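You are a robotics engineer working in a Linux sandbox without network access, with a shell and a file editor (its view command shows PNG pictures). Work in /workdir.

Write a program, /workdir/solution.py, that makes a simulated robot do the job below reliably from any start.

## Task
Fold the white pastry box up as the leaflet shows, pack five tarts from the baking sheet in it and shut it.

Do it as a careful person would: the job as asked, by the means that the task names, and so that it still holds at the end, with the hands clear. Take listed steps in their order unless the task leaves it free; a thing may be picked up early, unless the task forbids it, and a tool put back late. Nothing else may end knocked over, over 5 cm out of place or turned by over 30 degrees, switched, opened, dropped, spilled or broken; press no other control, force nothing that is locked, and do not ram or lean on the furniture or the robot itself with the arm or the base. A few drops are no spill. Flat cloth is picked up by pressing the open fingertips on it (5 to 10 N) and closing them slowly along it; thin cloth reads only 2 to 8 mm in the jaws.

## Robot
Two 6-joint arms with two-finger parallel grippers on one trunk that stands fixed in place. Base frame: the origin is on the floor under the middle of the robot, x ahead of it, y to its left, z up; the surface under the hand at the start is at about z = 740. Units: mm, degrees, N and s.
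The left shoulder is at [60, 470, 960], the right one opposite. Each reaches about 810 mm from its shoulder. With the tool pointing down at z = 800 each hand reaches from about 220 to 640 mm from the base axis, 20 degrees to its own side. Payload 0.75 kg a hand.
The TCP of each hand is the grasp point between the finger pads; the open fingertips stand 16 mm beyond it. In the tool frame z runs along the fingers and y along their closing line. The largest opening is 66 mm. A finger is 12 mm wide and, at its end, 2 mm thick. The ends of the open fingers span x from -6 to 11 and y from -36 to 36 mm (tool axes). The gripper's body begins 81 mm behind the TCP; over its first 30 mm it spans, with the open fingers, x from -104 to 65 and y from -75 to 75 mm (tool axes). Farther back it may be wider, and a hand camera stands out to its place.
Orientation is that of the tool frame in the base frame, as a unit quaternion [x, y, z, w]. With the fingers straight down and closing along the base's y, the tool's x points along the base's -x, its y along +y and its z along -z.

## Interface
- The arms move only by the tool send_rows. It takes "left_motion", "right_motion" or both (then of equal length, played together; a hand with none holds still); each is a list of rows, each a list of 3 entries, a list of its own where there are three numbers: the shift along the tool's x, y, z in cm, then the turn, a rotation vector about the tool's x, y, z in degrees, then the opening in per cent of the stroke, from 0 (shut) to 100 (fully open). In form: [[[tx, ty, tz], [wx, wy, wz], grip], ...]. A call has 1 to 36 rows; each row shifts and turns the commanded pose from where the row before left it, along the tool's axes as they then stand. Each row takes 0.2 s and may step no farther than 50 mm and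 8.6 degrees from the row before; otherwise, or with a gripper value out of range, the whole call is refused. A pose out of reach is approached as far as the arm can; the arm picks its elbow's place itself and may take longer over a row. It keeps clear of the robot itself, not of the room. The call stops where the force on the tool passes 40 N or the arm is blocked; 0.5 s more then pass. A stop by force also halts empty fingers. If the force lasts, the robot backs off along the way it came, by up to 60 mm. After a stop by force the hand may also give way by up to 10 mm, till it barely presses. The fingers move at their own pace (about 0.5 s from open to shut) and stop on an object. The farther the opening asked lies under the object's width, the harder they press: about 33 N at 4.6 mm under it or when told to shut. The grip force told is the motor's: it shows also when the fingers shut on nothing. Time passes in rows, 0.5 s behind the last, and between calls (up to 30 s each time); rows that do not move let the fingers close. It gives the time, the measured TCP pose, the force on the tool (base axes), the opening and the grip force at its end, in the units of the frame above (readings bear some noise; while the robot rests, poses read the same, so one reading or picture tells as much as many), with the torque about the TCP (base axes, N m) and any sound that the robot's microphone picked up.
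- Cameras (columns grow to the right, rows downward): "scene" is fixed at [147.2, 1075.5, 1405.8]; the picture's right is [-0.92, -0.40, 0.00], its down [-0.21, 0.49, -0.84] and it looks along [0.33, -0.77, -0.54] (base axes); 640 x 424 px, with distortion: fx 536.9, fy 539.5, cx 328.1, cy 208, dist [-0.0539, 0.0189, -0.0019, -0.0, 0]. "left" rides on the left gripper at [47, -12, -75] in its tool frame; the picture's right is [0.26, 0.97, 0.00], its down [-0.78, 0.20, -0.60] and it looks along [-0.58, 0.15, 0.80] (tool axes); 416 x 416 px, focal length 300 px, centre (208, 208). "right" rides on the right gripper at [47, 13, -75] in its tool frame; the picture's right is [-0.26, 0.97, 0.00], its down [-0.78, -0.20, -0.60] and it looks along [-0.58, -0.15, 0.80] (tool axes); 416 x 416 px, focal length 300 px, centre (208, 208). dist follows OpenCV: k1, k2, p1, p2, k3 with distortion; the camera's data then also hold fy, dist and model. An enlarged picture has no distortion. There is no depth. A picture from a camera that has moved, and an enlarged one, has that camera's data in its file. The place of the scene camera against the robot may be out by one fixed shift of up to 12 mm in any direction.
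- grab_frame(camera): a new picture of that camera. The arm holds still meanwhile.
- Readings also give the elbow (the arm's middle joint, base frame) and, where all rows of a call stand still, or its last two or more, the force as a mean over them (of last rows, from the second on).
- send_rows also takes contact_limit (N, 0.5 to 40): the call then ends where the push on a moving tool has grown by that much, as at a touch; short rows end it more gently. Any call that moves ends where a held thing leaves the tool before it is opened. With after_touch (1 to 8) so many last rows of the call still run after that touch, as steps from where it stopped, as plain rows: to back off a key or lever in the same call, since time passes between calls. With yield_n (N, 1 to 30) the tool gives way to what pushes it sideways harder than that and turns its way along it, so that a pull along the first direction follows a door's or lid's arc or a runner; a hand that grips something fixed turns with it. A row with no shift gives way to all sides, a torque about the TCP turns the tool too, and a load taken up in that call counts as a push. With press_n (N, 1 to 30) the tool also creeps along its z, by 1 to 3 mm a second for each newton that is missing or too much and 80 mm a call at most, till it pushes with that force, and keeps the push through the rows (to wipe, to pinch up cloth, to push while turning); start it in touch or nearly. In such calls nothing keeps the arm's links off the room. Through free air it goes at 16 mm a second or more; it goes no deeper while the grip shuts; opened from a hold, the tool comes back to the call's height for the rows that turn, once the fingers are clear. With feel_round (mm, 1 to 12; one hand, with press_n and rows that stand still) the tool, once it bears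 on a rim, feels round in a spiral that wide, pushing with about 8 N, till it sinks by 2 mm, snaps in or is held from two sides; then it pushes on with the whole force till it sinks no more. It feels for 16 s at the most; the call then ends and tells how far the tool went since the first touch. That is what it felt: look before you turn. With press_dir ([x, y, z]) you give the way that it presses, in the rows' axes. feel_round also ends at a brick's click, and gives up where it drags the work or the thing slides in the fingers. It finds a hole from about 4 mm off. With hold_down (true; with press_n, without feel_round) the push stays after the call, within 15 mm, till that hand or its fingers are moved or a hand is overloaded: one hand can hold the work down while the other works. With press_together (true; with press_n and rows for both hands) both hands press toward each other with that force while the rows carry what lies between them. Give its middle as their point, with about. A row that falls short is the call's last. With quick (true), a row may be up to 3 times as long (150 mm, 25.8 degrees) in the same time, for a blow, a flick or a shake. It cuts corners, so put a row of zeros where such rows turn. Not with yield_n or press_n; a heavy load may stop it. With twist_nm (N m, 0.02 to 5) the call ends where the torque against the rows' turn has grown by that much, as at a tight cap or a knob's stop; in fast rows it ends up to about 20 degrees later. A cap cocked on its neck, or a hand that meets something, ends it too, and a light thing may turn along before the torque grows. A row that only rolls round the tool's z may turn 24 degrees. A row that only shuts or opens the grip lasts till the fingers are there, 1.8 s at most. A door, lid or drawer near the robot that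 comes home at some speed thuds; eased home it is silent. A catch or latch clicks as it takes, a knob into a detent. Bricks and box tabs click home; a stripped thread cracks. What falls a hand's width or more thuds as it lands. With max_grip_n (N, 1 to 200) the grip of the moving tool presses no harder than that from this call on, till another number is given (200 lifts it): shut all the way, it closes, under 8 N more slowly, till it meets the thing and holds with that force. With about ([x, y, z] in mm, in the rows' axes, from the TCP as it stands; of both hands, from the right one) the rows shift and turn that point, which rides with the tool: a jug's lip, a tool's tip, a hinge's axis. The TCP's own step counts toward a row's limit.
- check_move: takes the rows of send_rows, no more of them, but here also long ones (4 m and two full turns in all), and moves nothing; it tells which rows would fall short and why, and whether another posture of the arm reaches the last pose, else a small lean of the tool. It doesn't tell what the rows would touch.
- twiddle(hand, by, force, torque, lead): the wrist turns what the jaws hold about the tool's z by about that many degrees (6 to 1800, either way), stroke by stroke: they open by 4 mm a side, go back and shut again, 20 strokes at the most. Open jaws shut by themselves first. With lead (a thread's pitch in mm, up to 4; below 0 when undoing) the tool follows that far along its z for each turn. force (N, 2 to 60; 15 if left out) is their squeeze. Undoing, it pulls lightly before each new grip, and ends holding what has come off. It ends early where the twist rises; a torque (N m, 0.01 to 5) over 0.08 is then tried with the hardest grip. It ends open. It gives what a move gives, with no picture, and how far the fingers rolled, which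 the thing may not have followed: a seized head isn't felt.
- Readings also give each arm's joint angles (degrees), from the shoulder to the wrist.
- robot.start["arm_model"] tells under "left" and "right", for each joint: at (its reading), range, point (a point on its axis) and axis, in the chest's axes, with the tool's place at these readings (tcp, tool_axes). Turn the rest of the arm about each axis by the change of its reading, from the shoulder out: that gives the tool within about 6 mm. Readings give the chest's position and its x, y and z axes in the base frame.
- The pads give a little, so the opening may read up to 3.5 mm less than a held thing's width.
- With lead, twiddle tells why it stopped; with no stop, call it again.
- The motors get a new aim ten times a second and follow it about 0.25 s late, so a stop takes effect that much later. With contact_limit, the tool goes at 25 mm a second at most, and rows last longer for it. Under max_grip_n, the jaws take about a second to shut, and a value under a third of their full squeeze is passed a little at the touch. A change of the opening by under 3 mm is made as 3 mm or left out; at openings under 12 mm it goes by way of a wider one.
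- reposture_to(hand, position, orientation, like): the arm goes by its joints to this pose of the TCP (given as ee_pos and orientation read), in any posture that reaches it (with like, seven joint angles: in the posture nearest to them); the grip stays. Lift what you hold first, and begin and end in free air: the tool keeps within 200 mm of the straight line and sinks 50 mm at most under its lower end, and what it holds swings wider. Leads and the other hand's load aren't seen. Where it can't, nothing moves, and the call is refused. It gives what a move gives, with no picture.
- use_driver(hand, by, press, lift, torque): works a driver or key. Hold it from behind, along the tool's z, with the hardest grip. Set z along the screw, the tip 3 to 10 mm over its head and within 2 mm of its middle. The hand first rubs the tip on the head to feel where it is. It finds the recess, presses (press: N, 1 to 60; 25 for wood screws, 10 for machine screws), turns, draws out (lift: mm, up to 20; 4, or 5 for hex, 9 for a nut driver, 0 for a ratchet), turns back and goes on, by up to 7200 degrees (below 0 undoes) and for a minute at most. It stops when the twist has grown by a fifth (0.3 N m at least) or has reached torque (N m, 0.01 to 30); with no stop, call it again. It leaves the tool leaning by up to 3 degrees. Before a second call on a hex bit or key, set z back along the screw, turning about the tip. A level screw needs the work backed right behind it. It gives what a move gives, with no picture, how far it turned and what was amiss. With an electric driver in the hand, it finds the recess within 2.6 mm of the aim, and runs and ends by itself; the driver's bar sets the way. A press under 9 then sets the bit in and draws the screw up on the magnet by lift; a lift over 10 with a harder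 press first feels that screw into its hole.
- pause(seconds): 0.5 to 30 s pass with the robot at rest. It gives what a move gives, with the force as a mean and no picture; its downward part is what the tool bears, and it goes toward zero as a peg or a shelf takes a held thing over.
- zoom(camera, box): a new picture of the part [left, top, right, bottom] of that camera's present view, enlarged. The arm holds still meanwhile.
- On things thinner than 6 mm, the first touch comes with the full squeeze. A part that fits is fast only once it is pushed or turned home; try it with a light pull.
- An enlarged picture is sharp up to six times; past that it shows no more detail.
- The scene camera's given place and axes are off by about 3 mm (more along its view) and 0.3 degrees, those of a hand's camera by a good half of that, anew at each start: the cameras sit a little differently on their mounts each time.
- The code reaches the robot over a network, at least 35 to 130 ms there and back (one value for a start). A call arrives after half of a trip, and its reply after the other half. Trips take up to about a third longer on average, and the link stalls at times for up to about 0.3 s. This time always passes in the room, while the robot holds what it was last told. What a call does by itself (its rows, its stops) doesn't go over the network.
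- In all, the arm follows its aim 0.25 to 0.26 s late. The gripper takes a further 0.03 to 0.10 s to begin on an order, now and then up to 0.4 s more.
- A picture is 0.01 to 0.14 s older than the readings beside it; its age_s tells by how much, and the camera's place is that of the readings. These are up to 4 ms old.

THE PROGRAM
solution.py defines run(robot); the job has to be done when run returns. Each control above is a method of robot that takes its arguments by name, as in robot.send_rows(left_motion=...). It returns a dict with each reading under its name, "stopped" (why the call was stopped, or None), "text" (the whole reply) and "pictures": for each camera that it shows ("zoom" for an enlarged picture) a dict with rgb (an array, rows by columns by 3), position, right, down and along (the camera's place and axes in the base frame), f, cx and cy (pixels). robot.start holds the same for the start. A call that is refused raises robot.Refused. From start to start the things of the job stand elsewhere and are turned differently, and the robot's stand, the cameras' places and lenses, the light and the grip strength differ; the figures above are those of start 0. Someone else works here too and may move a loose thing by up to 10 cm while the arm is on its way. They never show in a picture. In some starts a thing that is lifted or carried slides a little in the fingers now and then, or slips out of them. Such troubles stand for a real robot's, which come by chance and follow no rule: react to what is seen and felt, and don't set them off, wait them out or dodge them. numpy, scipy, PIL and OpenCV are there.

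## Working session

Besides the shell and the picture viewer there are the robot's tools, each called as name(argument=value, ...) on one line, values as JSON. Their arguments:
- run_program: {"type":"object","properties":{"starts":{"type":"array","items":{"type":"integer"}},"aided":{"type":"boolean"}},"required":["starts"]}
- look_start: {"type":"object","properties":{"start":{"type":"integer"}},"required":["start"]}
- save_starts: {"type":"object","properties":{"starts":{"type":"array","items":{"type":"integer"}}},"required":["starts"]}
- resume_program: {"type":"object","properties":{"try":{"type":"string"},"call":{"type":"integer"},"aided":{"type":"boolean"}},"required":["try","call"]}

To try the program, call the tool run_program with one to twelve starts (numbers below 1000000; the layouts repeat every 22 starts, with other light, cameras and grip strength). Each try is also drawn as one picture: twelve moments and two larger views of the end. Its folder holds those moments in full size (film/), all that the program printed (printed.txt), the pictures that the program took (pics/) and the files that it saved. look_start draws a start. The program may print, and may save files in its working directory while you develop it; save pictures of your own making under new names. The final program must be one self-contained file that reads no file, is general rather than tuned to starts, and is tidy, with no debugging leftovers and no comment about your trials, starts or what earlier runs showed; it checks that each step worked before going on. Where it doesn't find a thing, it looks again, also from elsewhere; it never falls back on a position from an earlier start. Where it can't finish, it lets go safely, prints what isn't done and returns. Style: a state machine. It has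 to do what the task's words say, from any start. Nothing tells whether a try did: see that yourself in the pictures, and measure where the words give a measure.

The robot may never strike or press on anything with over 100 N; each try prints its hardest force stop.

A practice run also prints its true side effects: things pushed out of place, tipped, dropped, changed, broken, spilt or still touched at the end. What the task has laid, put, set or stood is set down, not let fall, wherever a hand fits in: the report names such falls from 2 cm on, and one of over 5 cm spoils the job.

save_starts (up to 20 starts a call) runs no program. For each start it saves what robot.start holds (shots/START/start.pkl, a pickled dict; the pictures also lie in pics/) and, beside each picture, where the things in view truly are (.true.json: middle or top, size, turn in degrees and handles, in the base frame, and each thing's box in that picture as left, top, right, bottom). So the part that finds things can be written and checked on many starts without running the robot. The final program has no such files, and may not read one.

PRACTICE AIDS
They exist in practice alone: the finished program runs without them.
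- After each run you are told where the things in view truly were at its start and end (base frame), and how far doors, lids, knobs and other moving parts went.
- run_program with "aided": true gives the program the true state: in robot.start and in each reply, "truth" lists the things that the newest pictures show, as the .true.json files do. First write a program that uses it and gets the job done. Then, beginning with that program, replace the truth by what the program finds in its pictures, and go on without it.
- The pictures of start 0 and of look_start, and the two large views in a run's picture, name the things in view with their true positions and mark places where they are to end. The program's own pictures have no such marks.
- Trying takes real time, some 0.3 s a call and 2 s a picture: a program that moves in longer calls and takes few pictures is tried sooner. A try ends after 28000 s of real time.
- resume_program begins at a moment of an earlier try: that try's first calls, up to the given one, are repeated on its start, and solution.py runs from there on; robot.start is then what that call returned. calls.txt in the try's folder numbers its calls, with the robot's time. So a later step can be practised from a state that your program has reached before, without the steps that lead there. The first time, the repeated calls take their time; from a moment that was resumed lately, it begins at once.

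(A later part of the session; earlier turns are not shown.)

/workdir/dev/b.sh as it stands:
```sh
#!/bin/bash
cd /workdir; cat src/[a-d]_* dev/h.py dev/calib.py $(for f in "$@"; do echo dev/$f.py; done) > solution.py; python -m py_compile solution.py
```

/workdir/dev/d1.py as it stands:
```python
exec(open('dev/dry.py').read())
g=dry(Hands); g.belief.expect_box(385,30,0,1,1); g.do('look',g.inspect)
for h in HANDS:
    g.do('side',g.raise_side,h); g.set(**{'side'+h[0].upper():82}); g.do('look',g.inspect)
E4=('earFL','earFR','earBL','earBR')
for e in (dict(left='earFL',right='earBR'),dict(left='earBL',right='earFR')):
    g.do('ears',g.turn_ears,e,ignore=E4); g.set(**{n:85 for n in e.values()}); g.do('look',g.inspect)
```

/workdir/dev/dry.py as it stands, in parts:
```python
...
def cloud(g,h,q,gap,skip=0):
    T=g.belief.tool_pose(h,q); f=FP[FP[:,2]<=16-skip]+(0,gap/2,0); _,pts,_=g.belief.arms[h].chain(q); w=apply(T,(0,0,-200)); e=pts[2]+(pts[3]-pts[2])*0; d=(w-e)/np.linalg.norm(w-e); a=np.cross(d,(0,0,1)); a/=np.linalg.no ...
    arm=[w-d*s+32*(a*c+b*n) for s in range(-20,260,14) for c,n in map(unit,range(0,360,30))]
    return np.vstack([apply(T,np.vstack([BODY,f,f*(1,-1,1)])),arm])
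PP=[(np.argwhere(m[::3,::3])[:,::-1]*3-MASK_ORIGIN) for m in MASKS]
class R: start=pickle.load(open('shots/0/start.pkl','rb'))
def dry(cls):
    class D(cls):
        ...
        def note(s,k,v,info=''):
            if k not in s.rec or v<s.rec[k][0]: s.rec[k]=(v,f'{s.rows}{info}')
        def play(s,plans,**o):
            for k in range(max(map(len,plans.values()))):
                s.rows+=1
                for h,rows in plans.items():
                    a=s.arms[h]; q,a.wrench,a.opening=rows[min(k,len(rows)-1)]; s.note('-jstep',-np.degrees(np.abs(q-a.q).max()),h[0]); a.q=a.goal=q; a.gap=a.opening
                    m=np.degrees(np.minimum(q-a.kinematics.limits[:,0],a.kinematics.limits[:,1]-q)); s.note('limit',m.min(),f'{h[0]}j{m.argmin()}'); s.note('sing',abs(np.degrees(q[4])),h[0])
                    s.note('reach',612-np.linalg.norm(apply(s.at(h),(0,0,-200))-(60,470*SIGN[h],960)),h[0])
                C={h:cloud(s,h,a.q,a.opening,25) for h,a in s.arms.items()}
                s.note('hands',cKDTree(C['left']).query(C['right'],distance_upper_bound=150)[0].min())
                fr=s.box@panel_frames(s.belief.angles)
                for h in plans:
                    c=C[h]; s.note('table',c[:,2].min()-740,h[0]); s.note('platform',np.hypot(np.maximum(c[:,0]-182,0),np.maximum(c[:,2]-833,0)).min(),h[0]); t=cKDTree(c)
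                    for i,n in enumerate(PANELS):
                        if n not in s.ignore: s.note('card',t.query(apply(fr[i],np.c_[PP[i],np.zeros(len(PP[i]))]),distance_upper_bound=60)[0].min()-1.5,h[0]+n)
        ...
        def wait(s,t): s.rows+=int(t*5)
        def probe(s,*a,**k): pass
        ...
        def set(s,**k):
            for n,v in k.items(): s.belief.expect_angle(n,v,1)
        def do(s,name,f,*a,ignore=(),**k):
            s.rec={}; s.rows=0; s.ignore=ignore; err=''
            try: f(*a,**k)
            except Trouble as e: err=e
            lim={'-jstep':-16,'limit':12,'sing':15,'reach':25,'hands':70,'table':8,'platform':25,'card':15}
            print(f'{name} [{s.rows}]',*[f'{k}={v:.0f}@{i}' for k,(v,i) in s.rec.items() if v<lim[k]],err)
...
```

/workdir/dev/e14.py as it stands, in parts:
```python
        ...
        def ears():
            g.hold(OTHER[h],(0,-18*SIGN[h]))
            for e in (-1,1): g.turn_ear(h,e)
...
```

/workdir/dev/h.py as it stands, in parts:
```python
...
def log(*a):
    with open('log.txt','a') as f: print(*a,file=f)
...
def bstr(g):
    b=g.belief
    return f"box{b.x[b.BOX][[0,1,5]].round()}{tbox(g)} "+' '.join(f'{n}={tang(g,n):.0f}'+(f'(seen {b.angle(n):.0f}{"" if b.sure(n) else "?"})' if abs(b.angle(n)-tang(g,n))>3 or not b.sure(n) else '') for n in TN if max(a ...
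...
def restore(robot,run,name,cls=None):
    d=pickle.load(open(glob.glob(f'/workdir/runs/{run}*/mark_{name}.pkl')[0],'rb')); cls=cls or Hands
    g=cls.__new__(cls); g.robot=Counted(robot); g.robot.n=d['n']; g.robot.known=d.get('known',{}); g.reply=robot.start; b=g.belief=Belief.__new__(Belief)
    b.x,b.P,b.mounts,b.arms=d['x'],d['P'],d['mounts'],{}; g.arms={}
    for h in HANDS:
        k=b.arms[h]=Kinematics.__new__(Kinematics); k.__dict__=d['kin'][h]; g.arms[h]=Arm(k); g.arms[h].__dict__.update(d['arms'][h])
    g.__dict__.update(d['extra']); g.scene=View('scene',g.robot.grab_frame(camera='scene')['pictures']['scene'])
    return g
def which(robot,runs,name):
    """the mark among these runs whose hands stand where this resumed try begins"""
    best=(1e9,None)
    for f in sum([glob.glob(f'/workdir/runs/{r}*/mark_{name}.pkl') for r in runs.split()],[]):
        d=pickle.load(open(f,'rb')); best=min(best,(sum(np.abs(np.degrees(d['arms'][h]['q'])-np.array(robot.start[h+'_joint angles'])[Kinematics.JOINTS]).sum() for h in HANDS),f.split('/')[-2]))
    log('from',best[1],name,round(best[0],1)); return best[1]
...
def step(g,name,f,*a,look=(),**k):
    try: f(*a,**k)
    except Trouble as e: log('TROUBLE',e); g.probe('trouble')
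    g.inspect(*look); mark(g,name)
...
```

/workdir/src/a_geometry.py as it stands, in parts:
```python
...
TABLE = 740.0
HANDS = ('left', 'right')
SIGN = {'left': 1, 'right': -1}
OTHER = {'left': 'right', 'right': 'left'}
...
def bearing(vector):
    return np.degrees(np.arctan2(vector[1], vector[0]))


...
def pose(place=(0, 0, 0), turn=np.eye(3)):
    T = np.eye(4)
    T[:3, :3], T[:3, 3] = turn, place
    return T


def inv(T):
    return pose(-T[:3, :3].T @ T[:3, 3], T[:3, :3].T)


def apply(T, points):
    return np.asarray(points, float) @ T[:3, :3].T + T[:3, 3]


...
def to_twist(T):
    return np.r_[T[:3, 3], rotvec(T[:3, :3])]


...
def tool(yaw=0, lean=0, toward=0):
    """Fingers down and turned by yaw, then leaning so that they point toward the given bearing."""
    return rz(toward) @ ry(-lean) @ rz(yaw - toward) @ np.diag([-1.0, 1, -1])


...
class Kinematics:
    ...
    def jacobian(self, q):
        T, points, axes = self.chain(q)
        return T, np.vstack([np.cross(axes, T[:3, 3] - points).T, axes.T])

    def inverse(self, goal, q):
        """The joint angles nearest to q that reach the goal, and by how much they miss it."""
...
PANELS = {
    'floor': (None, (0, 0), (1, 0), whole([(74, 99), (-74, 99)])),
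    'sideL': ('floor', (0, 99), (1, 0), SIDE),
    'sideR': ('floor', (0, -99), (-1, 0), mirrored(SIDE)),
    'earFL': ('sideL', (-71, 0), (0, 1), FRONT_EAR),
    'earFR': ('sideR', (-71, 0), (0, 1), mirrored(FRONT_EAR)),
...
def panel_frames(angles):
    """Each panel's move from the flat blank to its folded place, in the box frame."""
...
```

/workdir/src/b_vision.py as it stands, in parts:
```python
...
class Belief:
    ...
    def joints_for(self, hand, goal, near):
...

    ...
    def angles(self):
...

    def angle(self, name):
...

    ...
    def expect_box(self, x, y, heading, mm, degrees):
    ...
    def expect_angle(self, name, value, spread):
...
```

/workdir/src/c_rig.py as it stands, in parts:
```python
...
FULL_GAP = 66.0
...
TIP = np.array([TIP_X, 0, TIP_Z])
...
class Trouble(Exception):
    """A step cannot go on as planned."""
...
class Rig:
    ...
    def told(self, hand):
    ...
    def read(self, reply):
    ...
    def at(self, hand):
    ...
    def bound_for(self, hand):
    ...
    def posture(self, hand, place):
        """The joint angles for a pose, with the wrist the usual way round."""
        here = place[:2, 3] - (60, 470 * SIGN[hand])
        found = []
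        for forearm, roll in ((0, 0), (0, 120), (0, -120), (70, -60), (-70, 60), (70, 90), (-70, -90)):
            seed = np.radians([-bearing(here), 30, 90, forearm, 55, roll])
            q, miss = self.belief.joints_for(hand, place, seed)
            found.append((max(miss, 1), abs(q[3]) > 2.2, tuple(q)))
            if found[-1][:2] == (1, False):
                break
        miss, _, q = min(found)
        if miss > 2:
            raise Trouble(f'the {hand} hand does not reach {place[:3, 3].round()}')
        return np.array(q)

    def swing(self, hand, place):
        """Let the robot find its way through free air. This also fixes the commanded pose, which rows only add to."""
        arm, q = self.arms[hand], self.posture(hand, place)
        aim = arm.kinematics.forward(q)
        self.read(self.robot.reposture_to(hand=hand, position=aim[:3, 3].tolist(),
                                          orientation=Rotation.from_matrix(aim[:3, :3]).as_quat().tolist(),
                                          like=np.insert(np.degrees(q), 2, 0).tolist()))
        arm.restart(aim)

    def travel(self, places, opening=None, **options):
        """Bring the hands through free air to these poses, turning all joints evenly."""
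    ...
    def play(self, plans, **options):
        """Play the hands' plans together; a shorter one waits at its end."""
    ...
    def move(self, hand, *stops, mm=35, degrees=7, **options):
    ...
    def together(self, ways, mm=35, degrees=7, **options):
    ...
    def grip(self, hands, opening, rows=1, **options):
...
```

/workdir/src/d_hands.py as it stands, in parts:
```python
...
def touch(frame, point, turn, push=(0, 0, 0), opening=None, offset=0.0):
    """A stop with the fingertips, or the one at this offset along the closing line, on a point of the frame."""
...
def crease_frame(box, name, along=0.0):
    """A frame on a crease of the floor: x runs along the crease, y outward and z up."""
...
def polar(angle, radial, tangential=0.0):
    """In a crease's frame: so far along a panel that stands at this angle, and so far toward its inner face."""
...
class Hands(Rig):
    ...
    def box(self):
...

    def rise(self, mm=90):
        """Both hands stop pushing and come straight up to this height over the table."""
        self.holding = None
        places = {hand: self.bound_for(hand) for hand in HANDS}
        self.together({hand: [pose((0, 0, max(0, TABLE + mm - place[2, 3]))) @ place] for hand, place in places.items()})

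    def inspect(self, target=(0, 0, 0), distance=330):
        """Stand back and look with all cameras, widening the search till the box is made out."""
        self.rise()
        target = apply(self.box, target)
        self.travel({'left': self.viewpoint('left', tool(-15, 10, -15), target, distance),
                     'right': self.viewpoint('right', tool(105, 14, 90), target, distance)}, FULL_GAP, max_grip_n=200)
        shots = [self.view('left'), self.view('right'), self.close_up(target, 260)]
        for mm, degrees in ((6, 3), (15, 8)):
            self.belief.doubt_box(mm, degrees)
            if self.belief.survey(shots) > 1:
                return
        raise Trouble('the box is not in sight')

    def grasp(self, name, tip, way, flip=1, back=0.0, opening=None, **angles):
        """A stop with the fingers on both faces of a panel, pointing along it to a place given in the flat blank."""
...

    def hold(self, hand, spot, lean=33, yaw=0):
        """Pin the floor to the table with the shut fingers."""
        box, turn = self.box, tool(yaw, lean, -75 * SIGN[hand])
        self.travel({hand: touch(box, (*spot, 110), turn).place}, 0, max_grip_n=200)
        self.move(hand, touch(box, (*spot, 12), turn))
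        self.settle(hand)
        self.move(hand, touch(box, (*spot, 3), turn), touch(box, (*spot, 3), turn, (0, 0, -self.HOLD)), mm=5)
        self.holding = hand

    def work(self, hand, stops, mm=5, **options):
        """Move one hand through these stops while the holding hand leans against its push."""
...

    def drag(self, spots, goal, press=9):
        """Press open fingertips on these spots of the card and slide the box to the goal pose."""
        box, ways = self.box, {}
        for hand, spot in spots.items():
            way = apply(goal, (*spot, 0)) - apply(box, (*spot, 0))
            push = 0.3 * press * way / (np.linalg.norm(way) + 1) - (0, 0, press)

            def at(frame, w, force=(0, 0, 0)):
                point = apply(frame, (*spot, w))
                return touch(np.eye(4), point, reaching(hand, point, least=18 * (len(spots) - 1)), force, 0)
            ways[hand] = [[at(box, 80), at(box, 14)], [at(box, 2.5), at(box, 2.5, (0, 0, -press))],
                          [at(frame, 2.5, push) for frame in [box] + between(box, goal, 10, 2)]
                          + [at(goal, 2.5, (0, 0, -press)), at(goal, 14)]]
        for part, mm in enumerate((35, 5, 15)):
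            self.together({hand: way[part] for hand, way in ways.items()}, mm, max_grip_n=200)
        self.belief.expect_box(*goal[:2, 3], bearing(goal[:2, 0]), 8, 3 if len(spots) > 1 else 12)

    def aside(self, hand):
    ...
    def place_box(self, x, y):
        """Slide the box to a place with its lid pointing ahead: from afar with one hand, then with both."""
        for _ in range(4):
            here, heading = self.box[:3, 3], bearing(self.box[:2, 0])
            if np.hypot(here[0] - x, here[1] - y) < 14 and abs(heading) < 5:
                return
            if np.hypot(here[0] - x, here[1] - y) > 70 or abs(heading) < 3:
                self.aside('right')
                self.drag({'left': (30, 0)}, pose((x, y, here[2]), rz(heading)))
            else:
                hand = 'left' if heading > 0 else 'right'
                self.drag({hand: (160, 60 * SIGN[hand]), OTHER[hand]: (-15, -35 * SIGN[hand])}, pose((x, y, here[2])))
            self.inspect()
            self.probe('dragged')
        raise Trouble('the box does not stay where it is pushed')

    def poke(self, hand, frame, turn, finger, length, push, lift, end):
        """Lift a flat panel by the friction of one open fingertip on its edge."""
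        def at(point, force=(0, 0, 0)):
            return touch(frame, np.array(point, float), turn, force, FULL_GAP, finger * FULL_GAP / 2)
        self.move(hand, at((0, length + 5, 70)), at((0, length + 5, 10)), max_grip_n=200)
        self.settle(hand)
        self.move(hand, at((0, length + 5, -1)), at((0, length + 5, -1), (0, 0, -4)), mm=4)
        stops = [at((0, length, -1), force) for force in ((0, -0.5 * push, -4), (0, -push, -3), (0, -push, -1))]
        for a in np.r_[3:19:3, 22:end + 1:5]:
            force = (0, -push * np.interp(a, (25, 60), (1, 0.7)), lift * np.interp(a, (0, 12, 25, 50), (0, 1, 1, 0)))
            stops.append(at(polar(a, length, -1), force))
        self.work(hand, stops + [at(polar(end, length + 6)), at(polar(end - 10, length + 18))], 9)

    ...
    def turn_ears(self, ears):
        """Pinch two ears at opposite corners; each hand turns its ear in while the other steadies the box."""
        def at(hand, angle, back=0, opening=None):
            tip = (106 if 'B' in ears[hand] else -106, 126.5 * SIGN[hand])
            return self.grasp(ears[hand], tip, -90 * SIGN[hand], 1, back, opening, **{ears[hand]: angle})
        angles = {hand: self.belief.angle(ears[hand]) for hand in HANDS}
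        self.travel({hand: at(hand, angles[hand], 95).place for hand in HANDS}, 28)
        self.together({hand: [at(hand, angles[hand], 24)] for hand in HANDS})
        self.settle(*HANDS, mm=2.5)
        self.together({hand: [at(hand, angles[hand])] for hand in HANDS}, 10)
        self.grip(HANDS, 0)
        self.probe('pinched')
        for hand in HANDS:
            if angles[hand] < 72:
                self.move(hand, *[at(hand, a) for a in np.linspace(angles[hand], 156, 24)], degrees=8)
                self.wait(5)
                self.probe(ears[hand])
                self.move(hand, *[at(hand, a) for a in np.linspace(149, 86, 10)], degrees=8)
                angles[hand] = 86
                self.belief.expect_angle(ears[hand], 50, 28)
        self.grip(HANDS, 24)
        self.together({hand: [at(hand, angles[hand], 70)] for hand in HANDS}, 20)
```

```bash
cd /workdir && python - <<'E'
s=open('src/d_hands.py').read()
s=s.replace("tool(-15, 10, -15)","tool(-24, 12, -24)").replace("tool(105, 14, 90)","tool(100, 20, 90)")
s=s.replace("""            return self.grasp(ears[hand], tip, -90 * SIGN[hand], 1, back,""","""            return self.grasp(ears[hand], tip, -90 * SIGN[hand], -np.sign(tip[0] * tip[1]), back,""")
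s=s.replace("np.linspace(149, 86, 10)], degrees=8)\n                angles[hand] = 86","np.linspace(149, 74, 11)], degrees=8)\n                angles[hand] = 74")
open('src/d_hands.py','w').write(s)
E
python dev/d1.py
cat > dev/e19.py <<'E'
@guarded
def run(robot):
    g=restore(robot,which(robot,'037','sideR'),'sideR'); g.belief.expect_angle('sideR',50,26)
    for n in ('earFL','earFR','earBL','earBR'): g.belief.expect_angle(n,-8,8)
    g.inspect(); log(bstr(g))
    for k,e in enumerate((dict(left='earFL',right='earBR'),dict(left='earBL',right='earFR'))): step(g,f'ears{k}',g.turn_ears,e)
E
dev/b.sh e19
```

```text
look [13] 
side [147] -jstep=-16@74l hands=49@65 
look [21] hands=68@19 
side [145] -jstep=-17@72r hands=49@63 card=14@22lsideL 
look [22] 
ears [154] limit=11@96rj1 hands=33@142 card=6@52lsideL 
look [13] hands=61@10 
ears [143] hands=33@131 card=6@101rsideR 
look [8] hands=40@3 
```

resume_program(try="037_start15", call=114, aided=true)

```text
start 15: the program ran to its end; ended at 273 s after 52 calls; force stops 0; side effects: tart sheet was pushed out of place; picture: runs/038_start15/film.png
truly, at the start (base frame, mm): white pastry box middle [338.0, 277.0, 741.0], turned -87.0 degrees; tart middle [497.0, -5.0, 753.0], turned 136.0 degrees; white pastry box inside top [339.0, 277.0, 743.0], turned -87.0 degrees; tart middle [357.0, -37.0, 753.0], turned -104.0 degrees; tart middle [387.0, -121.0, 753.0], turned -64.0 degrees; tart middle [412.0, 21.0, 753.0], turned 176.0 degrees; tart middle [442.0, -63.0, 753.0], turned -144.0 degrees; baking sheet middle [413.0, -35.0, 744.0], turned 136.0 degrees; white pastry box right side middle [345.0, 156.0, 741.0], turned to 0.0 degrees (shut 90.0, open 0.0); white pastry box back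 wall middle [434.0, 283.0, 741.0], turned to -0.0 degrees (shut 90.0, open 0.0); white pastry box front wall middle [241.0, 272.0, 741.0], turned to -0.0 degrees (shut 90.0, open 0.0); white pastry box right back ear middle [441.0, 162.0, 741.0], turned to 0.0 degrees (shut 90.0, open 0.0); white pastry box right front ear middle [246.0, 150.0, 741.0], turned to -0.0 degrees (shut 90.0, open 0.0); white pastry box wall top middle [215.0, 270.0, 741.0], turned to -0.0 degrees (shut 90.0, open 0.0); white pastry box inner wall middle [190.0, 269.0, 741.0], turned to 0.0 degrees (shut 90.0, open 0.0); white pastry box left side middle [330.0, 399.0, 741.0], turned to 0.0 degrees (shut 90.0, open 0.0)
truly, at the end (base frame, mm): white pastry box middle [369.0, 34.0, 742.0], turned -89.0 degrees; tart middle [480.0, -332.0, 753.0], turned 137.0 degrees; white pastry box inside top [370.0, 34.0, 743.0], turned -89.0 degrees; tart middle [340.0, -365.0, 753.0], turned -103.0 degrees; tart middle [372.0, -449.0, 753.0], turned -63.0 degrees; tart middle [394.0, -307.0, 753.0], turned 177.0 degrees; tart middle [426.0, -391.0, 753.0], turned -143.0 degrees; white pastry box right side middle [370.0, -67.0, 764.0], turned to 84.2 degrees (shut 90.0, open 0.0); white pastry box left front ear middle [289.0, 108.0, 768.0], turned to 73.4 degrees (shut 90.0, open 0.0); white pastry box right front ear middle [291.0, -41.0, 767.0], turned to 73.6 degrees (shut 90.0, open 0.0); white pastry box right back ear middle [448.0, -42.0, 766.0], turned to 74.1 degrees (shut 90.0, open 0.0); white pastry box wall top middle [246.0, 32.0, 742.0], turned to 0.0 degrees (shut 90.0, open 0.0); white pastry box inner wall middle [221.0, 31.0, 742.0], turned to 0.0 degrees (shut 90.0, open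 0.0); white pastry box front wall middle [272.0, 32.0, 742.0], turned to 0.4 degrees (shut 90.0, open 0.0); white pastry box left side middle [367.0, 137.0, 764.0], turned to 80.8 degrees (shut 90.0, open 0.0); white pastry box back wall middle [466.0, 36.0, 742.0], turned to -0.2 degrees (shut 90.0, open 0.0)
truly, parts that move: white pastry box right side turns from 90 (shut) to 0 (open) degrees: 0 at the start, 0 to 145.3 on the way, 84.2 at the end; white pastry box back wall turns from 90 (shut) to 0 (open) degrees: -0 at the start, -0.7 to 0.1 on the way, -0.2 at the end; white pastry box front wall turns from 90 (shut) to 0 (open) degrees: -0 at the start, -0 to 0.5 on the way, 0.4 at the end; white pastry box right back ear turns from 90 (shut) to 0 (open) degrees: 0 at the start, -25.7 to 153.3 on the way, 74.1 at the end; white pastry box right front ear turns from 90 (shut) to 0 (open) degrees: -0 at the start, -25.7 to 154.6 on the way, 73.6 at the end; white pastry box wall top turns from 90 (shut) to 0 (open) degrees: -0 at the start, -0 to -0 on the way, 0 at the end; white pastry box inner wall turns from 90 (shut) to 0 (open) degrees: 0 at the start, 0 to 0 on the way, 0 at the end; white pastry box left side turns from 90 (shut) to 0 (open) degrees: 0 at the start, 0 to 140.8 on the way, 80.8 at the end
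```

```bash
cd /workdir; d=$(ls -d runs/* | tail -1); cat $d/log.txt
```

```text
from 037_start15 sideR 1.2
box[374.  34.   1.][371,35,1] sideL=82 sideR=85 earFR=-11 earBR=-11
  2 pinched [371,35,1] sideL=81 sideR=85 earFR=-11 earBR=-11 l:lag[-0.3  0.8  0.5] F[-1.  2.  4.] g2 r:lag[0.9 0.5 1.6] F[-0. -2.  5.] g2
  3 earFL [369,37,1] earFL=156 l:lag[-0.1  0.5 -1.1] F[ 2. -2. -4.] g2 r:lag[ 1.9 -2.   1.8] F[ 0. -0.  4.] g2
  4 earBR [369,37,1,tilt1] earFL=74 earBR=153 l:lag[ 1.8  1.4 -2.1] F[ 0. -3. -4.] g2 r:lag[-0.4 -1.  -3.6] F[ 9. 11. -5.] g2
MARK ears0 call 143 t=231 box[372.  36.   1.][369,37,1] sideL=81 sideR=84 earFL=73 earFR=-11 earBR=74
  6 pinched [369,38,1] earBR=74 l:lag[ 1.8 -0.3  1.6] F[-10.   7.   2.] g2 r:lag[2.5 1.7 1.7] F[-1. -5.  4.] g2
  7 earBL [369,38,1,tilt1] earBL=153 l:lag[-2.9 -0.8 -2.4] F[ 8. -7. -6.] g2 r:lag[2.5 0.4 1.6] F[-2. -3.  4.] g2
  8 earFR [366,35,0,tilt1] earFR=155 earBL=73 l:lag[0.4 2.  0.1] F[-5.  4.  1.] g2 r:lag[ 0.4 -1.2 -2.5] F[ 7.  9. -3.] g2
MARK ears1 call 166 t=273 box[372.  33.   1.][369,34,1] sideL=81 sideR=84 earFL=73 earFR=74 earBL=73 earBR=74
```

```bash
cd /workdir
cat > dev/e20.py <<'E'
@guarded
def run(robot):
    g=restore(robot,which(robot,'037','sideR'),'sideR'); h='left'; a=g.arms[h]; W=np.eye(4); p=np.array([330,270,740.]); R=tool(-30)
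    g.travel({h:touch(W,p+(0,0,80),R).place},0); g.move(h,touch(W,p+(0,0,10),R),touch(W,p,R),touch(W,p,R,(0,0,-22)),mm=10)
    def st(t): d=a.aim[:3,3]-g.told(h)[:3,3]; log(t,'gap',d,round(np.linalg.norm(d)),'deg',np.degrees(np.linalg.norm(to_twist(inv(a.aim)@g.told(h))[3:])).round(1),'dq',np.degrees(a.kinematics.inverse(a.aim,a.q)[0]-a.q),'F',np.array(g.reply[h+'_wrist_force']),'tip',apply(g.at(h),TIP))
    for f in (4,6,8,10,12,14):
        g.move(h,touch(W,p,R,(0.6*f,0.8*f,-22))); st(f); g.grip([h],0); st('   idle')
E
dev/b.sh e20
```

```text
(no output)
```

resume_program(try="037_start15", call=114, aided=true)

```text
start 15: the program ran to its end; ended at 199 s after 15 calls; force stops 0; side effects: tart sheet was pushed out of place; picture: runs/039_start15/film.png
truly, at the start (base frame, mm): white pastry box middle [338.0, 277.0, 741.0], turned -87.0 degrees; tart middle [497.0, -5.0, 753.0], turned 136.0 degrees; white pastry box inside top [339.0, 277.0, 743.0], turned -87.0 degrees; tart middle [357.0, -37.0, 753.0], turned -104.0 degrees; tart middle [387.0, -121.0, 753.0], turned -64.0 degrees; tart middle [412.0, 21.0, 753.0], turned 176.0 degrees; tart middle [442.0, -63.0, 753.0], turned -144.0 degrees; baking sheet middle [413.0, -35.0, 744.0], turned 136.0 degrees; white pastry box right side middle [345.0, 156.0, 741.0], turned to 0.0 degrees (shut 90.0, open 0.0); white pastry box back wall middle [434.0, 283.0, 741.0], turned to -0.0 degrees (shut 90.0, open 0.0); white pastry box front wall middle [241.0, 272.0, 741.0], turned to -0.0 degrees (shut 90.0, open 0.0); white pastry box right back ear middle [441.0, 162.0, 741.0], turned to 0.0 degrees (shut 90.0, open 0.0); white pastry box right front ear middle [246.0, 150.0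, 741.0], turned to -0.0 degrees (shut 90.0, open 0.0); white pastry box wall top middle [215.0, 270.0, 741.0], turned to -0.0 degrees (shut 90.0, open 0.0); white pastry box inner wall middle [190.0, 269.0, 741.0], turned to 0.0 degrees (shut 90.0, open 0.0); white pastry box left side middle [330.0, 399.0, 741.0], turned to 0.0 degrees (shut 90.0, open 0.0)
truly, at the end (base frame, mm): white pastry box middle [371.0, 35.0, 741.0], turned -89.0 degrees; tart middle [480.0, -332.0, 753.0], turned 137.0 degrees; white pastry box inside top [373.0, 35.0, 743.0], turned -89.0 degrees; tart middle [340.0, -365.0, 753.0], turned -103.0 degrees; tart middle [426.0, -391.0, 753.0], turned -143.0 degrees; white pastry box left side middle [370.0, 137.0, 764.0], turned to 82.1 degrees (shut 90.0, open 0.0); white pastry box left front ear middle [271.0, 136.0, 764.0], turned to -0.8 degrees (shut 90.0, open 0.0); white pastry box right front ear middle [273.0, -73.0, 763.0], turned to -10.7 degrees (shut 90.0, open 0.0); white pastry box left back ear middle [466.0, 138.0, 764.0], turned to -0.8 degrees (shut 90.0, open 0.0); white pastry box right side middle [372.0, -66.0, 764.0], turned to 84.8 degrees (shut 90.0, open 0.0); white pastry box front wall middle [274.0, 34.0, 742.0], turned to 0.1 degrees (shut 90.0, open 0.0); white pastry box wall top middle [248.0, 33.0, 742.0], turned to 0.0 degrees (shut 90.0, open 0.0); white pastry box inner wall middle [223.0, 33.0, 742.0], turned to 0.0 degrees (shut 90.0, open 0.0); white pastry box right back ear middle [468.0, -70.0, 763.0], turned to -10.7 degrees (shut 90.0, open 0.0); white pastry box left lid wing middle [561.0, 148.0, 742.0], turned to 0.2 degrees (shut 90.0, open 0.0); white pastry box back wall middle [468.0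, 36.0, 742.0], turned to 0.0 degrees (shut 90.0, open 0.0)
truly, parts that move: white pastry box right side turns from 90 (shut) to 0 (open) degrees: 0 at the start, 0 to 84.8 on the way, 84.8 at the end; white pastry box back wall turns from 90 (shut) to 0 (open) degrees: -0 at the start, -0 to -0 on the way, 0 at the end; white pastry box front wall turns from 90 (shut) to 0 (open) degrees: -0 at the start, -0 to 0.1 on the way, 0.1 at the end; white pastry box right back ear turns from 90 (shut) to 0 (open) degrees: 0 at the start, -10.7 to 0 on the way, -10.7 at the end; white pastry box right front ear turns from 90 (shut) to 0 (open) degrees: -0 at the start, -10.7 to -0 on the way, -10.7 at the end; white pastry box wall top turns from 90 (shut) to 0 (open) degrees: -0 at the start, -0 to -0 on the way, 0 at the end; white pastry box inner wall turns from 90 (shut) to 0 (open) degrees: 0 at the start, 0 to 0 on the way, 0 at the end; white pastry box left side turns from 90 (shut) to 0 (open) degrees: 0 at the start, 0 to 82.1 on the way, 82.1 at the end
```

```bash
cd /workdir; d=$(ls -d runs/* | tail -1); cat $d/log.txt
```

```text
from 037_start15 sideR 1.2
4 gap [-2.3 15.7 -9.5] 18 deg 2.4 dq [-1.6  1.4  0.7 -1.1  0.3 -0.3] F [ 0.4 -8.9 30.6] tip [330.8 271.8 738.7]
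   idle gap [-2.3 15.7 -9.5] 18 deg 2.4 dq [-1.6  1.4  0.7 -1.1  0.3 -0.3] F [ 0.  -9.9 29.5] tip [330.8 271.8 738.7]
6 gap [ 1.3 21.  -9.4] 23 deg 2.6 dq [-2.5  1.4  0.6 -1.6  0.4 -0.6] F [-5.6 -7.9 28.3] tip [330.7 271.9 738.7]
   idle gap [ 1.3 21.  -9.5] 23 deg 2.6 dq [-2.5  1.4  0.6 -1.6  0.4 -0.6] F [-6.6 -7.7 27.7] tip [330.7 271.9 738.8]
8 gap [ 4.8 26.4 -9.4] 28 deg 2.8 dq [-3.4  1.4  0.6 -2.3  0.4 -0.8] F [ -8.3 -12.4  24.9] tip [330.7 271.9 738.8]
   idle gap [ 4.8 26.4 -9.4] 28 deg 2.8 dq [-3.4  1.4  0.6 -2.3  0.4 -0.8] F [ -7.8 -12.6  25.2] tip [330.7 271.9 738.8]
10 gap [ 8.2 31.7 -9.3] 34 deg 3.0 dq [-4.6  1.4  0.7 -2.1  0.4 -1.5] F [-11.2 -15.8  24.2] tip [330.7 272.3 738.7]
   idle gap [ 8.2 31.7 -9.3] 34 deg 3.1 dq [-4.6  1.4  0.7 -2.1  0.4 -1.3] F [-11.  -14.7  24. ] tip [330.7 272.3 738.7]
12 gap [11.3 36.5 -9.4] 39 deg 3.6 dq [-5.5  1.4  0.6 -2.5  0.5 -1.3] F [-13.1 -18.7  27. ] tip [330.9 273.2 738.9]
   idle gap [11.  36.3 -9.5] 39 deg 3.6 dq [-5.5  1.4  0.7 -2.4  0.2 -1.1] F [-12.  -17.7  27. ] tip [331.2 273.4 739. ]
14 gap [13.8 40.9 -9.2] 44 deg 4.0 dq [-6.3  1.4  0.6 -2.7  0.4 -1.3] F [-14.2 -20.3  28.5] tip [331.6 274.4 738.7]
   idle gap [13.5 40.5 -9.2] 44 deg 4.1 dq [-6.3  1.4  0.5 -2.4  0.5 -1.3] F [-13.2 -20.   27.5] tip [331.9 274.9 738.7]
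```

```bash
cd /workdir
python - <<'E'
s=open('src/d_hands.py').read()
s=s.replace("""    def drag(self""",'''    def follow(self, hand, stops, limit=12):
        """Work through the stops one by one, pushing harder by what the hand has stayed behind."""
        arm, extra = self.arms[hand], np.zeros(3)
        for stop in stops:
            lever = stop.place[:3, :3] @ TIP
            stop.wrench = stop.wrench + np.r_[extra, np.cross(lever, extra)]
            self.work(hand, [stop])
            J = arm.kinematics.jacobian(arm.q)[1][:3]
            behind = apply(stop.place, TIP) - apply(self.at(hand), TIP)
            extra = extra + 0.5 * np.linalg.solve(J / arm.STIFFNESS @ J.T, behind)
            extra /= max(1, np.linalg.norm(extra) / limit)
            self.probe(f'x{extra.round()}')

    def drag(self''')
s=s.replace("            self.inspect()\n            self.probe('dragged')\n","            self.inspect()\n")
s=s.replace("self.drag({'left': (30, 0)}","self.drag({'left': (0, 0) if self.belief.angle('sideL') > 30 else (30, 0)}")
s=s.replace("""        for part, mm in enumerate((35, 5, 15)):
""","""        self.travel({hand: way[0][0].place for hand, way in ways.items()}, 0, max_grip_n=200)
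        for part, mm in enumerate((35, 5, 15)):
""").replace("[[at(box, 80), at(box, 14)]","[[at(box, 100), at(box, 14)]")
s=s.replace("""        self.move(hand, at((0, length + 5, 70)), at((0, length + 5, 10)), max_grip_n=200)
""","""        self.travel({hand: at((0, length + 5, 100)).place}, FULL_GAP, max_grip_n=200)
        self.move(hand, at((0, length + 5, 10)))
""")
s+='''
    def raise_front(self):
        self.aside('left')
        self.hold('right', (10, -12), 35)
        self.poke('left', crease_frame(self.box, 'front', 12), tool(0, 9, -90), 1, 94.8, 10, 3.5, 62)
        self.belief.expect_angle('front', 25, 20)

    def roll_front(self):
        frame, start = crease_frame(self.box, 'front', 28), self.belief.angle('front')

        def at(point, lean, force=(0, 0, 0), opening=14):
            return touch(frame, np.array(point, float), tool(0, lean, -90), force, opening, -opening / 2 - 1.2)
        self.aside('left')
        self.hold('right', (48, -25), 38)
        edge = polar(start, 94.8)
        self.travel({'left': at(edge + (0, 22, 70), 20).place}, 14)
        self.move('left', at(edge + (0, 22, -14), 20), at(edge + (0, 8, -14), 20))
        self.work('left', [at(polar(a, 94.8, -1.5) + (0, 1.3 + 4 * a / 90, -12), 20 * (90 - a) / (90 - start), polar(a, 0, 3.5))
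                           for a in np.linspace(start, 90, 12)], 12)
        self.wait(2)
        self.probe('up')
        hinge, stops = polar(90, 45), []
        for a in range(100, 181, 16):
            point = hinge + polar(a, 38, -3)
            stops.append(at(point, 0, polar(a + 12, 0, 8), np.interp(a, (120, 175), (14, 44))))
        for a in range(195, 256, 15):
            point = hinge + polar(180, 7) + polar(a, 31, -2.5)
            stops.append(at(point, 0, (0, 0, -12 * np.cos(np.radians(a - 190))), 2 - point[1]))
        self.follow('left', stops)
        self.move('left', touch(frame, np.array([0, -3.5, 13]), tool(), opening=0))
        self.grip(['left'], 0, 5)
        self.probe('squeezed')
        self.grip(['left'], 26)
        self.move('left', touch(frame, np.array([0, -3.5, 80]), tool()), mm=15)
        for name in ('front', 'top', 'inner'):
            self.belief.expect_angle(name, 70, 20)
'''
open('src/d_hands.py','w').write(s)
E
cat > dev/d1.py <<'E'
exec(open('dev/dry.py').read())
g=dry(Hands); g.belief.expect_box(372,33,0,1,1); g.do('look',g.inspect)
g.set(sideL=82,sideR=82,earFL=75,earFR=75,earBL=75,earBR=75)
g.do('place',g.place_box,440,20)
g.do('poke',g.raise_front,ignore=('floor',)); g.set(front=32); g.do('look',g.inspect)
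g.do('roll',g.roll_front,ignore=('floor','front','top','inner')); g.set(front=90,top=90,inner=90); g.do('look',g.inspect)
E
python dev/d1.py
```

```text
look [13] 
place [51] 
poke [83] hands=13@77 card=5@25rsideR 
look [23] hands=16@9 card=13@1rsideR 
roll [61] sing=0@46l platform=7@61l card=-0@25rearBR the left hand does not reach [333.  50. 838.]
look [32] sing=0@18l hands=36@14 card=5@1rearBR 
```

```bash
cd /workdir && python - <<'E'
s=open('dev/dry.py').read()
s=s.replace("s.note('hands',cKDTree(C['left']).query(C['right'],distance_upper_bound=150)[0].min())","d=cKDTree(C['left']).query(C['right'],distance_upper_bound=150)[0]; p=C['right'][d.argmin()]; s.note('hands',d.min(),f\"b{apply(inv(s.box),p)}l{apply(inv(s.at('left')),p)}r{apply(inv(s.at('right')),p)}\".replace('.','').replace('  ',' '))")
s=s.replace("s.note('sing',abs(np.degrees(q[4])),h[0])","s.note('sing',abs(np.degrees(q[4])),h[0]+str(np.degrees(q)))")
s=s.replace("'hands':70","'hands':45")
open('dev/dry.py','w').write(s)
E
cat >> dev/d1.py <<'E'
for yaw in (90,-90):
  for u,z in ((-170,50),(-100,70),(-60,50)):
    for lean in (0,10,20):
        try: print(yaw,u,lean,np.degrees(g.posture('left',touch(g.box,np.array([u,28,z]),tool(yaw,lean,0)).place)))
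        except Trouble as e: print(yaw,u,lean,e)
print(np.degrees(g.arms['left'].kinematics.limits).T)
E
python dev/d1.py
```

```text
look [13] 
place [51] 
poke [83] hands=13@77b[-33 -10 133]l[ 24 -60 -19]r[ 25 75 -96] card=5@25rsideR 
look [23] hands=16@9b[-48 -32 212]l[ 27 -91 -78]r[ 25 75 -96] card=13@1rsideR 
roll [61] sing=0@46l[ 59.  11. 104.  88.  -0.   2.] platform=7@61l card=-0@25rearBR the left hand does not reach [333.  50. 838.]
look [32] sing=0@18l[68. 26. 91. 83.  0. 17.] hands=36@14b[ -53 -105 224]l[-18 -60 24]r[ 18 75 -88] card=5@1rearBR 
90 -170 0 [ 63.  35.  89.   0.  56. 153.]
90 -170 10 [ 68.  33.  94. -12.  51. 165.]
90 -170 20 [ 72.  32.  97. 154. -47.  -1.]
90 -100 0 [ 56.  39.  77.   0.  64. 146.]
90 -100 10 [ 60.  35.  84. -10.  56. 155.]
90 -100 20 [ 64.  34.  89. -23.  50. 168.]
90 -60 0 [ 53.  45.  69.   0.  66. 143.]
90 -60 10 [ 56.  41.  77. -10.  56. 151.]
90 -60 20 [ 60.  39.  84. -23.  49. 163.]
-90 -170 0 [ 64.  35.  88.  -0.  57. -26.]
-90 -170 10 [ 68.  33.  92. -12.  51. -15.]
-90 -170 20 [ 72.  32.  96. -26.  48.  -1.]
-90 -100 0 [ 57.  39.  76.  -0.  65. -33.]
-90 -100 10 [ 60.  36.  82. -10.  57. -24.]
-90 -100 20 [ 64.  34.  88. -23.  51. -12.]
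-90 -60 0 [ 53.  46.  68.  -0.  67. -37.]
-90 -60 10 [ 56.  42.  76. -10.  57. -29.]
-90 -60 20 [ 60.  39.  83. -23.  50. -17.]
[[-175. -104.    2. -175. -105. -175.]
 [ 175.   70.  178.  175.  126.  175.]]
```

```bash
cd /workdir && python - <<'E'
s=open('src/c_rig.py').read()
a=s.index("        found = []\n"); b=s.index("    def swing(")
s=s[:a]+'''        for forearm, roll in ((0, 0), (0, 120), (0, -120), (70, -60), (-70, 60), (70, 90), (-70, -90)):
            q, miss = self.belief.joints_for(hand, place, np.radians([-bearing(here), 30, 90, forearm, 55, roll]))
            if miss < 2 and q[4] > 0:
                return q
        raise Trouble(f'the {hand} hand does not reach {place[:3, 3].round()}')

'''+s[b:]
open('src/c_rig.py','w').write(s)
s=open('src/d_hands.py').read()
s=s.replace("def hold(self, hand, spot, lean=33, yaw=0):","def hold(self, hand, spot, lean=33, yaw=0, toward=None):").replace("tool(yaw, lean, -75 * SIGN[hand])","tool(yaw, lean, toward or -75 * SIGN[hand])")
s=s.replace("crease_frame(self.box, 'front', 12), tool(0, 9, -90), 1,","crease_frame(self.box, 'front', 0), tool(180, 9, -90), -1,")
s=s.replace("tool(0, lean, -90), force, opening, -opening / 2 - 1.2)","tool(180, lean, -90), force, opening, opening / 2 + 1.2)").replace("13]), tool(), opening=0)","13]), tool(180), opening=0)").replace("80]), tool()), mm=15)","80]), tool(180)), mm=15)").replace("'front', 28), self","'front', 20), self")
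open('src/d_hands.py','w').write(s)
E
cat >> dev/dry.py <<'E'
def best_hold(g,hand,f,us,vs,states=({},),leans=(10,18,26,34),yaws=range(-180,180,30),towards=(45,65,85,105),top=5):
    """search holder poses against the sweep of the other hand during f (run with a dummy hold)"""
    sweep=[]; hold,play=g.hold,g.play; on=[0]; saved=g.belief.x.copy()
    def h2(*a,**k): on[0]=1
    def p2(plans,**o):
        play(plans,**o); a=OTHER[hand]
        if on[0] and a in plans: sweep.extend(cloud(g,a,q,op)[::2] for q,w,op in plans[a][::2])
    g.aside(hand); g.hold,g.play=h2,p2; g.ignore=PANELS; f(); g.hold,g.play=hold,play; T=cKDTree(np.vstack(sweep)); card=[]
    for st in states:
        g.belief.x=saved.copy(); g.set(**st); fr=g.box@panel_frames(g.belief.angles); card+=[apply(fr[i],np.c_[PP[i],np.zeros(len(PP[i]))]) for i in range(1,len(PANELS))]
    g.belief.x=saved; card=np.vstack(card); Cd=cKDTree(card[card[:,2]>748]); out=[]
    for u in us:
     for v in vs:
      for lean in leans:
       for tw in towards:
        for yaw in yaws:
            try: q=g.posture(hand,touch(g.box,np.array([u,v,2.]),tool(yaw,lean,-tw*SIGN[hand])).place)
            except Trouble: continue
            k=g.arms[hand].kinematics; m=np.degrees(np.minimum(q-k.limits[:,0],k.limits[:,1]-q)).min()
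            if m<9 or q[4]<.3: continue
            c=cloud(g,hand,q,0); dh=T.query(c,distance_upper_bound=90)[0].min(); dc=Cd.query(c,distance_upper_bound=60)[0].min()-1.5
            out.append((round(min(dh,2.5*dc),1),u,v,lean,yaw,-tw*SIGN[hand],'hand',round(min(dh,90)),'card',round(min(dc,60)),'lim',round(m)))
    for o in sorted(out,reverse=True)[:top]: print('   ',*o)
E
cat > dev/d1.py <<'E'
exec(open('dev/dry.py').read())
g=dry(Hands); g.belief.expect_box(440,20,0,1,1); g.do('look',g.inspect)
g.set(sideL=85,sideR=85,earFL=80,earFR=80,earBL=90,earBR=90)
best_hold(g,'right',g.raise_front,(0,15),(-15,-30),yaws=range(-120,211,30)); g.set(front=32)
best_hold(g,'right',g.roll_front,(25,40),(-10,-25),yaws=range(-120,211,30))
E
time python dev/d1.py
```

```text
look [13] 
    36.3 15 -30 26 0 85 hand 36 card 15 lim 17
    34.9 15 -15 34 -90 105 hand 38 card 14 lim 10
    33.7 15 -15 34 -90 85 hand 34 card 13 lim 17
    33.1 0 -30 26 0 105 hand 33 card 15 lim 14
    33.0 15 -30 26 90 105 hand 33 card 15 lim 11
    12.0 40 -25 26 -30 85 hand 13 card 5 lim 12
    11.4 25 -25 34 -90 105 hand 14 card 5 lim 10
    10.5 40 -10 34 -30 85 hand 14 card 4 lim 12
    9.6 25 -25 34 0 85 hand 10 card 9 lim 16
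    8.9 25 -25 34 -90 85 hand 15 card 4 lim 17
real	0m32.027s
user	0m27.349s
sys	0m0.115s
```

```bash
cd /workdir && python - <<'E'
s=open('src/d_hands.py').read()
s=s.replace("self.hold('right', (10, -12), 35)","self.hold('right', (12, -28), 26, 0, 90)")
s=s.replace("tool(180, lean, -90), force, opening, opening / 2 + 1.2)","tool(0, lean, -90), force, opening, -opening / 2 - 1.2)").replace("13]), tool(180), opening=0)","13]), tool(), opening=0)").replace("80]), tool(180)), mm=15)","80]), tool()), mm=15)").replace("'front', 20), self","'front', 25), self")
s=s.replace(", 20).place}, 14)",", 0).place}, 14)").replace("(0, 22, -14), 20), at(edge + (0, 8, -14), 20))","(0, 22, -14), 0), at(edge + (0, 10, -14), 0))").replace("(0, 1.3 + 4 * a / 90, -12), 20 * (90 - a) / (90 - start),","(0, 5, -12), 0,")
open('src/d_hands.py','w').write(s)
E
cat > dev/d1.py <<'E'
exec(open('dev/dry.py').read())
g=dry(Hands); g.belief.expect_box(440,20,0,1,1); g.do('look',g.inspect)
g.set(sideL=85,sideR=85,earFL=80,earFR=80,earBL=90,earBR=90)
g.do('poke',g.raise_front,ignore=('floor',)); g.set(front=32); g.do('look',g.inspect)
best_hold(g,'right',g.roll_front,(30,42,54),(-10,-25),yaws=range(-120,211,30),towards=(65,85,105))
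g.do('roll',g.roll_front,ignore=('floor','front','top','inner')); g.set(front=90,top=90,inner=90); g.do('look',g.inspect)
E
time python dev/d1.py
```

```text
look [13] 
poke [75] hands=29@69b[-11 -13 143]l[-11 83 -26]r[ 25  75 -103] 
look [21] hands=12@7b[-51 -44 166]l[-42 70 -46]r[ 65 26 -74] 
    16.6 42 -25 34 -90 65 hand 20 card 7 lim 18
    14.6 30 -25 34 0 85 hand 19 card 6 lim 16
    12.5 30 -25 26 -90 85 hand 13 card 13 lim 14
    11.7 30 -10 34 -30 85 hand 12 card 5 lim 14
    11.7 30 -10 34 -90 85 hand 12 card 12 lim 14
roll [120] hands=23@97b[ 6 -21 120]l[ 48 -65 -56]r[ 25 75 -81] card=-1@31rearBR 
look [23] hands=17@8b[ -3 -22 163]l[ 40 -78 -59]r[ 30 62 -49] card=-0@1rearBR 
real	0m22.976s
user	0m21.298s
sys	0m0.129s
```

```bash
cd /workdir && python - <<'E'
s=open('src/d_hands.py').read()
a=s.index("    def rise("); b=s.index("    def inspect(")
s=s[:a]+'''    def way_out(self, hand, mm=90):
        """Straight up to this height over the table, then away from the other hand."""
        place = self.bound_for(hand)
        up = pose((0, 0, max(0, TABLE + mm - place[2, 3]))) @ place
        return [up, pose((0, SIGN[hand] * np.clip(130 - SIGN[hand] * up[1, 3], 0, 90), 0)) @ up]

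    def rise(self, mm=90):
        self.holding = None
        self.together({hand: self.way_out(hand, mm) for hand in HANDS})

'''+s[b:]
s=s.replace("self.hold('right', (48, -25), 38)","self.hold('right', (35, -20), 28, -90, 85)")
s=s.replace("        self.follow('left', stops)\n","        self.follow('left', stops[:4])\n        self.holding = None\n        self.move('right', *self.way_out('right'))\n        self.probe('alone')\n        self.follow('left', stops[4:])\n")
s=s.replace("stops.append(at(point, 0, polar(a + 12, 0, 8),","stops.append(at(point, 0, polar(min(180, a + 30), 0, 8),")
open('src/d_hands.py','w').write(s)
E
sed -i '/^best_hold/d' dev/d1.py; python dev/d1.py
cat > dev/e21.py <<'E'
@guarded
def run(robot):
    g=restore(robot,which(robot,'038','ears1'),'ears1')
    g.place_box(440,20); log(bstr(g))
    step(g,'poked',g.raise_front,look=[(-40,0,0)])
    if g.belief.angle('front')>15: step(g,'rolled',g.roll_front)
E
dev/b.sh e21
```

```text
look [14] 
poke [75] hands=29@69b[-11 -13 143]l[-11 83 -26]r[ 25  75 -103] 
look [24] hands=37@1b[-51 -55 127]l[-53 64 -7]r[ 65 26 -98] 
roll [136] hands=7@104b[-44 -44 158]l[ 71 -15 -75]r[ 25 -75 -81] card=2@124learFL 
look [30] 
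```

```bash
cd /workdir && python - <<'E'
s=open('src/d_hands.py').read()
s=s.replace('''        """Straight up to this height over the table, then away from the other hand."""
        place = self.bound_for(hand)
        up = pose((0, 0, max(0, TABLE + mm - place[2, 3]))) @ place
''','''        """Back along the fingers to this height over the table, then away from the other hand."""
        place = self.bound_for(hand)
        way = -place[:3, 2] if place[2, 2] < -0.7 else np.array([0, 0, 1])
        up = pose(way * max(0, TABLE + mm - place[2, 3]) / way[2]) @ place
''')
open('src/d_hands.py','w').write(s)
E
python dev/d1.py; dev/b.sh e21
```

```text
look [14] 
poke [75] hands=29@69b[-11 -13 143]l[-11 83 -26]r[ 25  75 -103] 
look [24] hands=41@1b[-51 -60 127]l[-58 64 -7]r[ 65 26 -98] 
roll [136] hands=24@99b[ 4 -15 128]l[ 42 -63 -45]r[ 65 -26 -82] card=2@124learFL 
look [30] 
```

resume_program(try="038_start15", call=166, aided=true)

```text
start 15: the program ran to its end; ended at 311 s after 27 calls; force stops 1, the hardest at 40 N; side effects: tart sheet was pushed out of place; picture: runs/040_start15/film.png
truly, at the start (base frame, mm): white pastry box middle [338.0, 277.0, 741.0], turned -87.0 degrees; tart middle [497.0, -5.0, 753.0], turned 136.0 degrees; white pastry box inside top [339.0, 277.0, 743.0], turned -87.0 degrees; tart middle [357.0, -37.0, 753.0], turned -104.0 degrees; tart middle [387.0, -121.0, 753.0], turned -64.0 degrees; tart middle [412.0, 21.0, 753.0], turned 176.0 degrees; tart middle [442.0, -63.0, 753.0], turned -144.0 degrees; baking sheet middle [413.0, -35.0, 744.0], turned 136.0 degrees; white pastry box right side middle [345.0, 156.0, 741.0], turned to 0.0 degrees (shut 90.0, open 0.0); white pastry box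 back wall middle [434.0, 283.0, 741.0], turned to -0.0 degrees (shut 90.0, open 0.0); white pastry box front wall middle [241.0, 272.0, 741.0], turned to -0.0 degrees (shut 90.0, open 0.0); white pastry box right back ear middle [441.0, 162.0, 741.0], turned to 0.0 degrees (shut 90.0, open 0.0); white pastry box right front ear middle [246.0, 150.0, 741.0], turned to -0.0 degrees (shut 90.0, open 0.0); white pastry box wall top middle [215.0, 270.0, 741.0], turned to -0.0 degrees (shut 90.0, open 0.0); white pastry box inner wall middle [190.0, 269.0, 741.0], turned to 0.0 degrees (shut 90.0, open 0.0); white pastry box left side middle [330.0, 399.0, 741.0], turned to 0.0 degrees (shut 90.0, open 0.0)
truly, at the end (base frame, mm): white pastry box middle [432.0, 11.0, 741.0], turned -91.0 degrees; tart middle [480.0, -332.0, 753.0], turned 137.0 degrees; white pastry box inside top [433.0, 10.0, 743.0], turned -91.0 degrees; tart middle [340.0, -365.0, 753.0], turned -103.0 degrees; tart middle [372.0, -449.0, 753.0], turned -63.0 degrees; tart middle [394.0, -307.0, 753.0], turned 177.0 degrees; tart middle [426.0, -391.0, 753.0], turned -143.0 degrees; white pastry box right side middle [429.0, -91.0, 764.0], turned to 84.2 degrees (shut 90.0, open 0.0); white pastry box right front ear middle [351.0, -61.0, 767.0], turned to 73.7 degrees (shut 90.0, open 0.0); white pastry box left front ear middle [355.0, 88.0, 768.0], turned to 74.1 degrees (shut 90.0, open 0.0); white pastry box inner wall middle [284.0, 14.0, 742.0], turned to -0.4 degrees (shut 90.0, open 0.0); white pastry box right back ear middle [507.0, -68.0, 766.0], turned to 74.1 degrees (shut 90.0, open 0.0); white pastry box wall top middle [309.0, 14.0, 742.0], turned to -0.3 degrees (shut 90.0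, open 0.0); white pastry box front wall middle [335.0, 13.0, 742.0], turned to 0.4 degrees (shut 90.0, open 0.0); white pastry box left side middle [434.0, 113.0, 764.0], turned to 80.8 degrees (shut 90.0, open 0.0); white pastry box back wall middle [528.0, 8.0, 742.0], turned to 0.1 degrees (shut 90.0, open 0.0)
truly, parts that move: white pastry box right side turns from 90 (shut) to 0 (open) degrees: 0 at the start, 0 to 85.1 on the way, 84.2 at the end; white pastry box back wall turns from 90 (shut) to 0 (open) degrees: -0 at the start, -0.7 to 0.1 on the way, 0.1 at the end; white pastry box front wall turns from 90 (shut) to 0 (open) degrees: -0 at the start, -0 to 0.5 on the way, 0.4 at the end; white pastry box right back ear turns from 90 (shut) to 0 (open) degrees: 0 at the start, -11.2 to 153.3 on the way, 74.1 at the end; white pastry box right front ear turns from 90 (shut) to 0 (open) degrees: -0 at the start, -11.1 to 154.6 on the way, 73.7 at the end; white pastry box wall top turns from 90 (shut) to 0 (open) degrees: -0 at the start, -0.3 to -0 on the way, -0.3 at the end; white pastry box inner wall turns from 90 (shut) to 0 (open) degrees: 0 at the start, -0.4 to 0 on the way, -0.4 at the end; white pastry box left side turns from 90 (shut) to 0 (open) degrees: 0 at the start, 0 to 82.3 on the way, 80.8 at the end
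```

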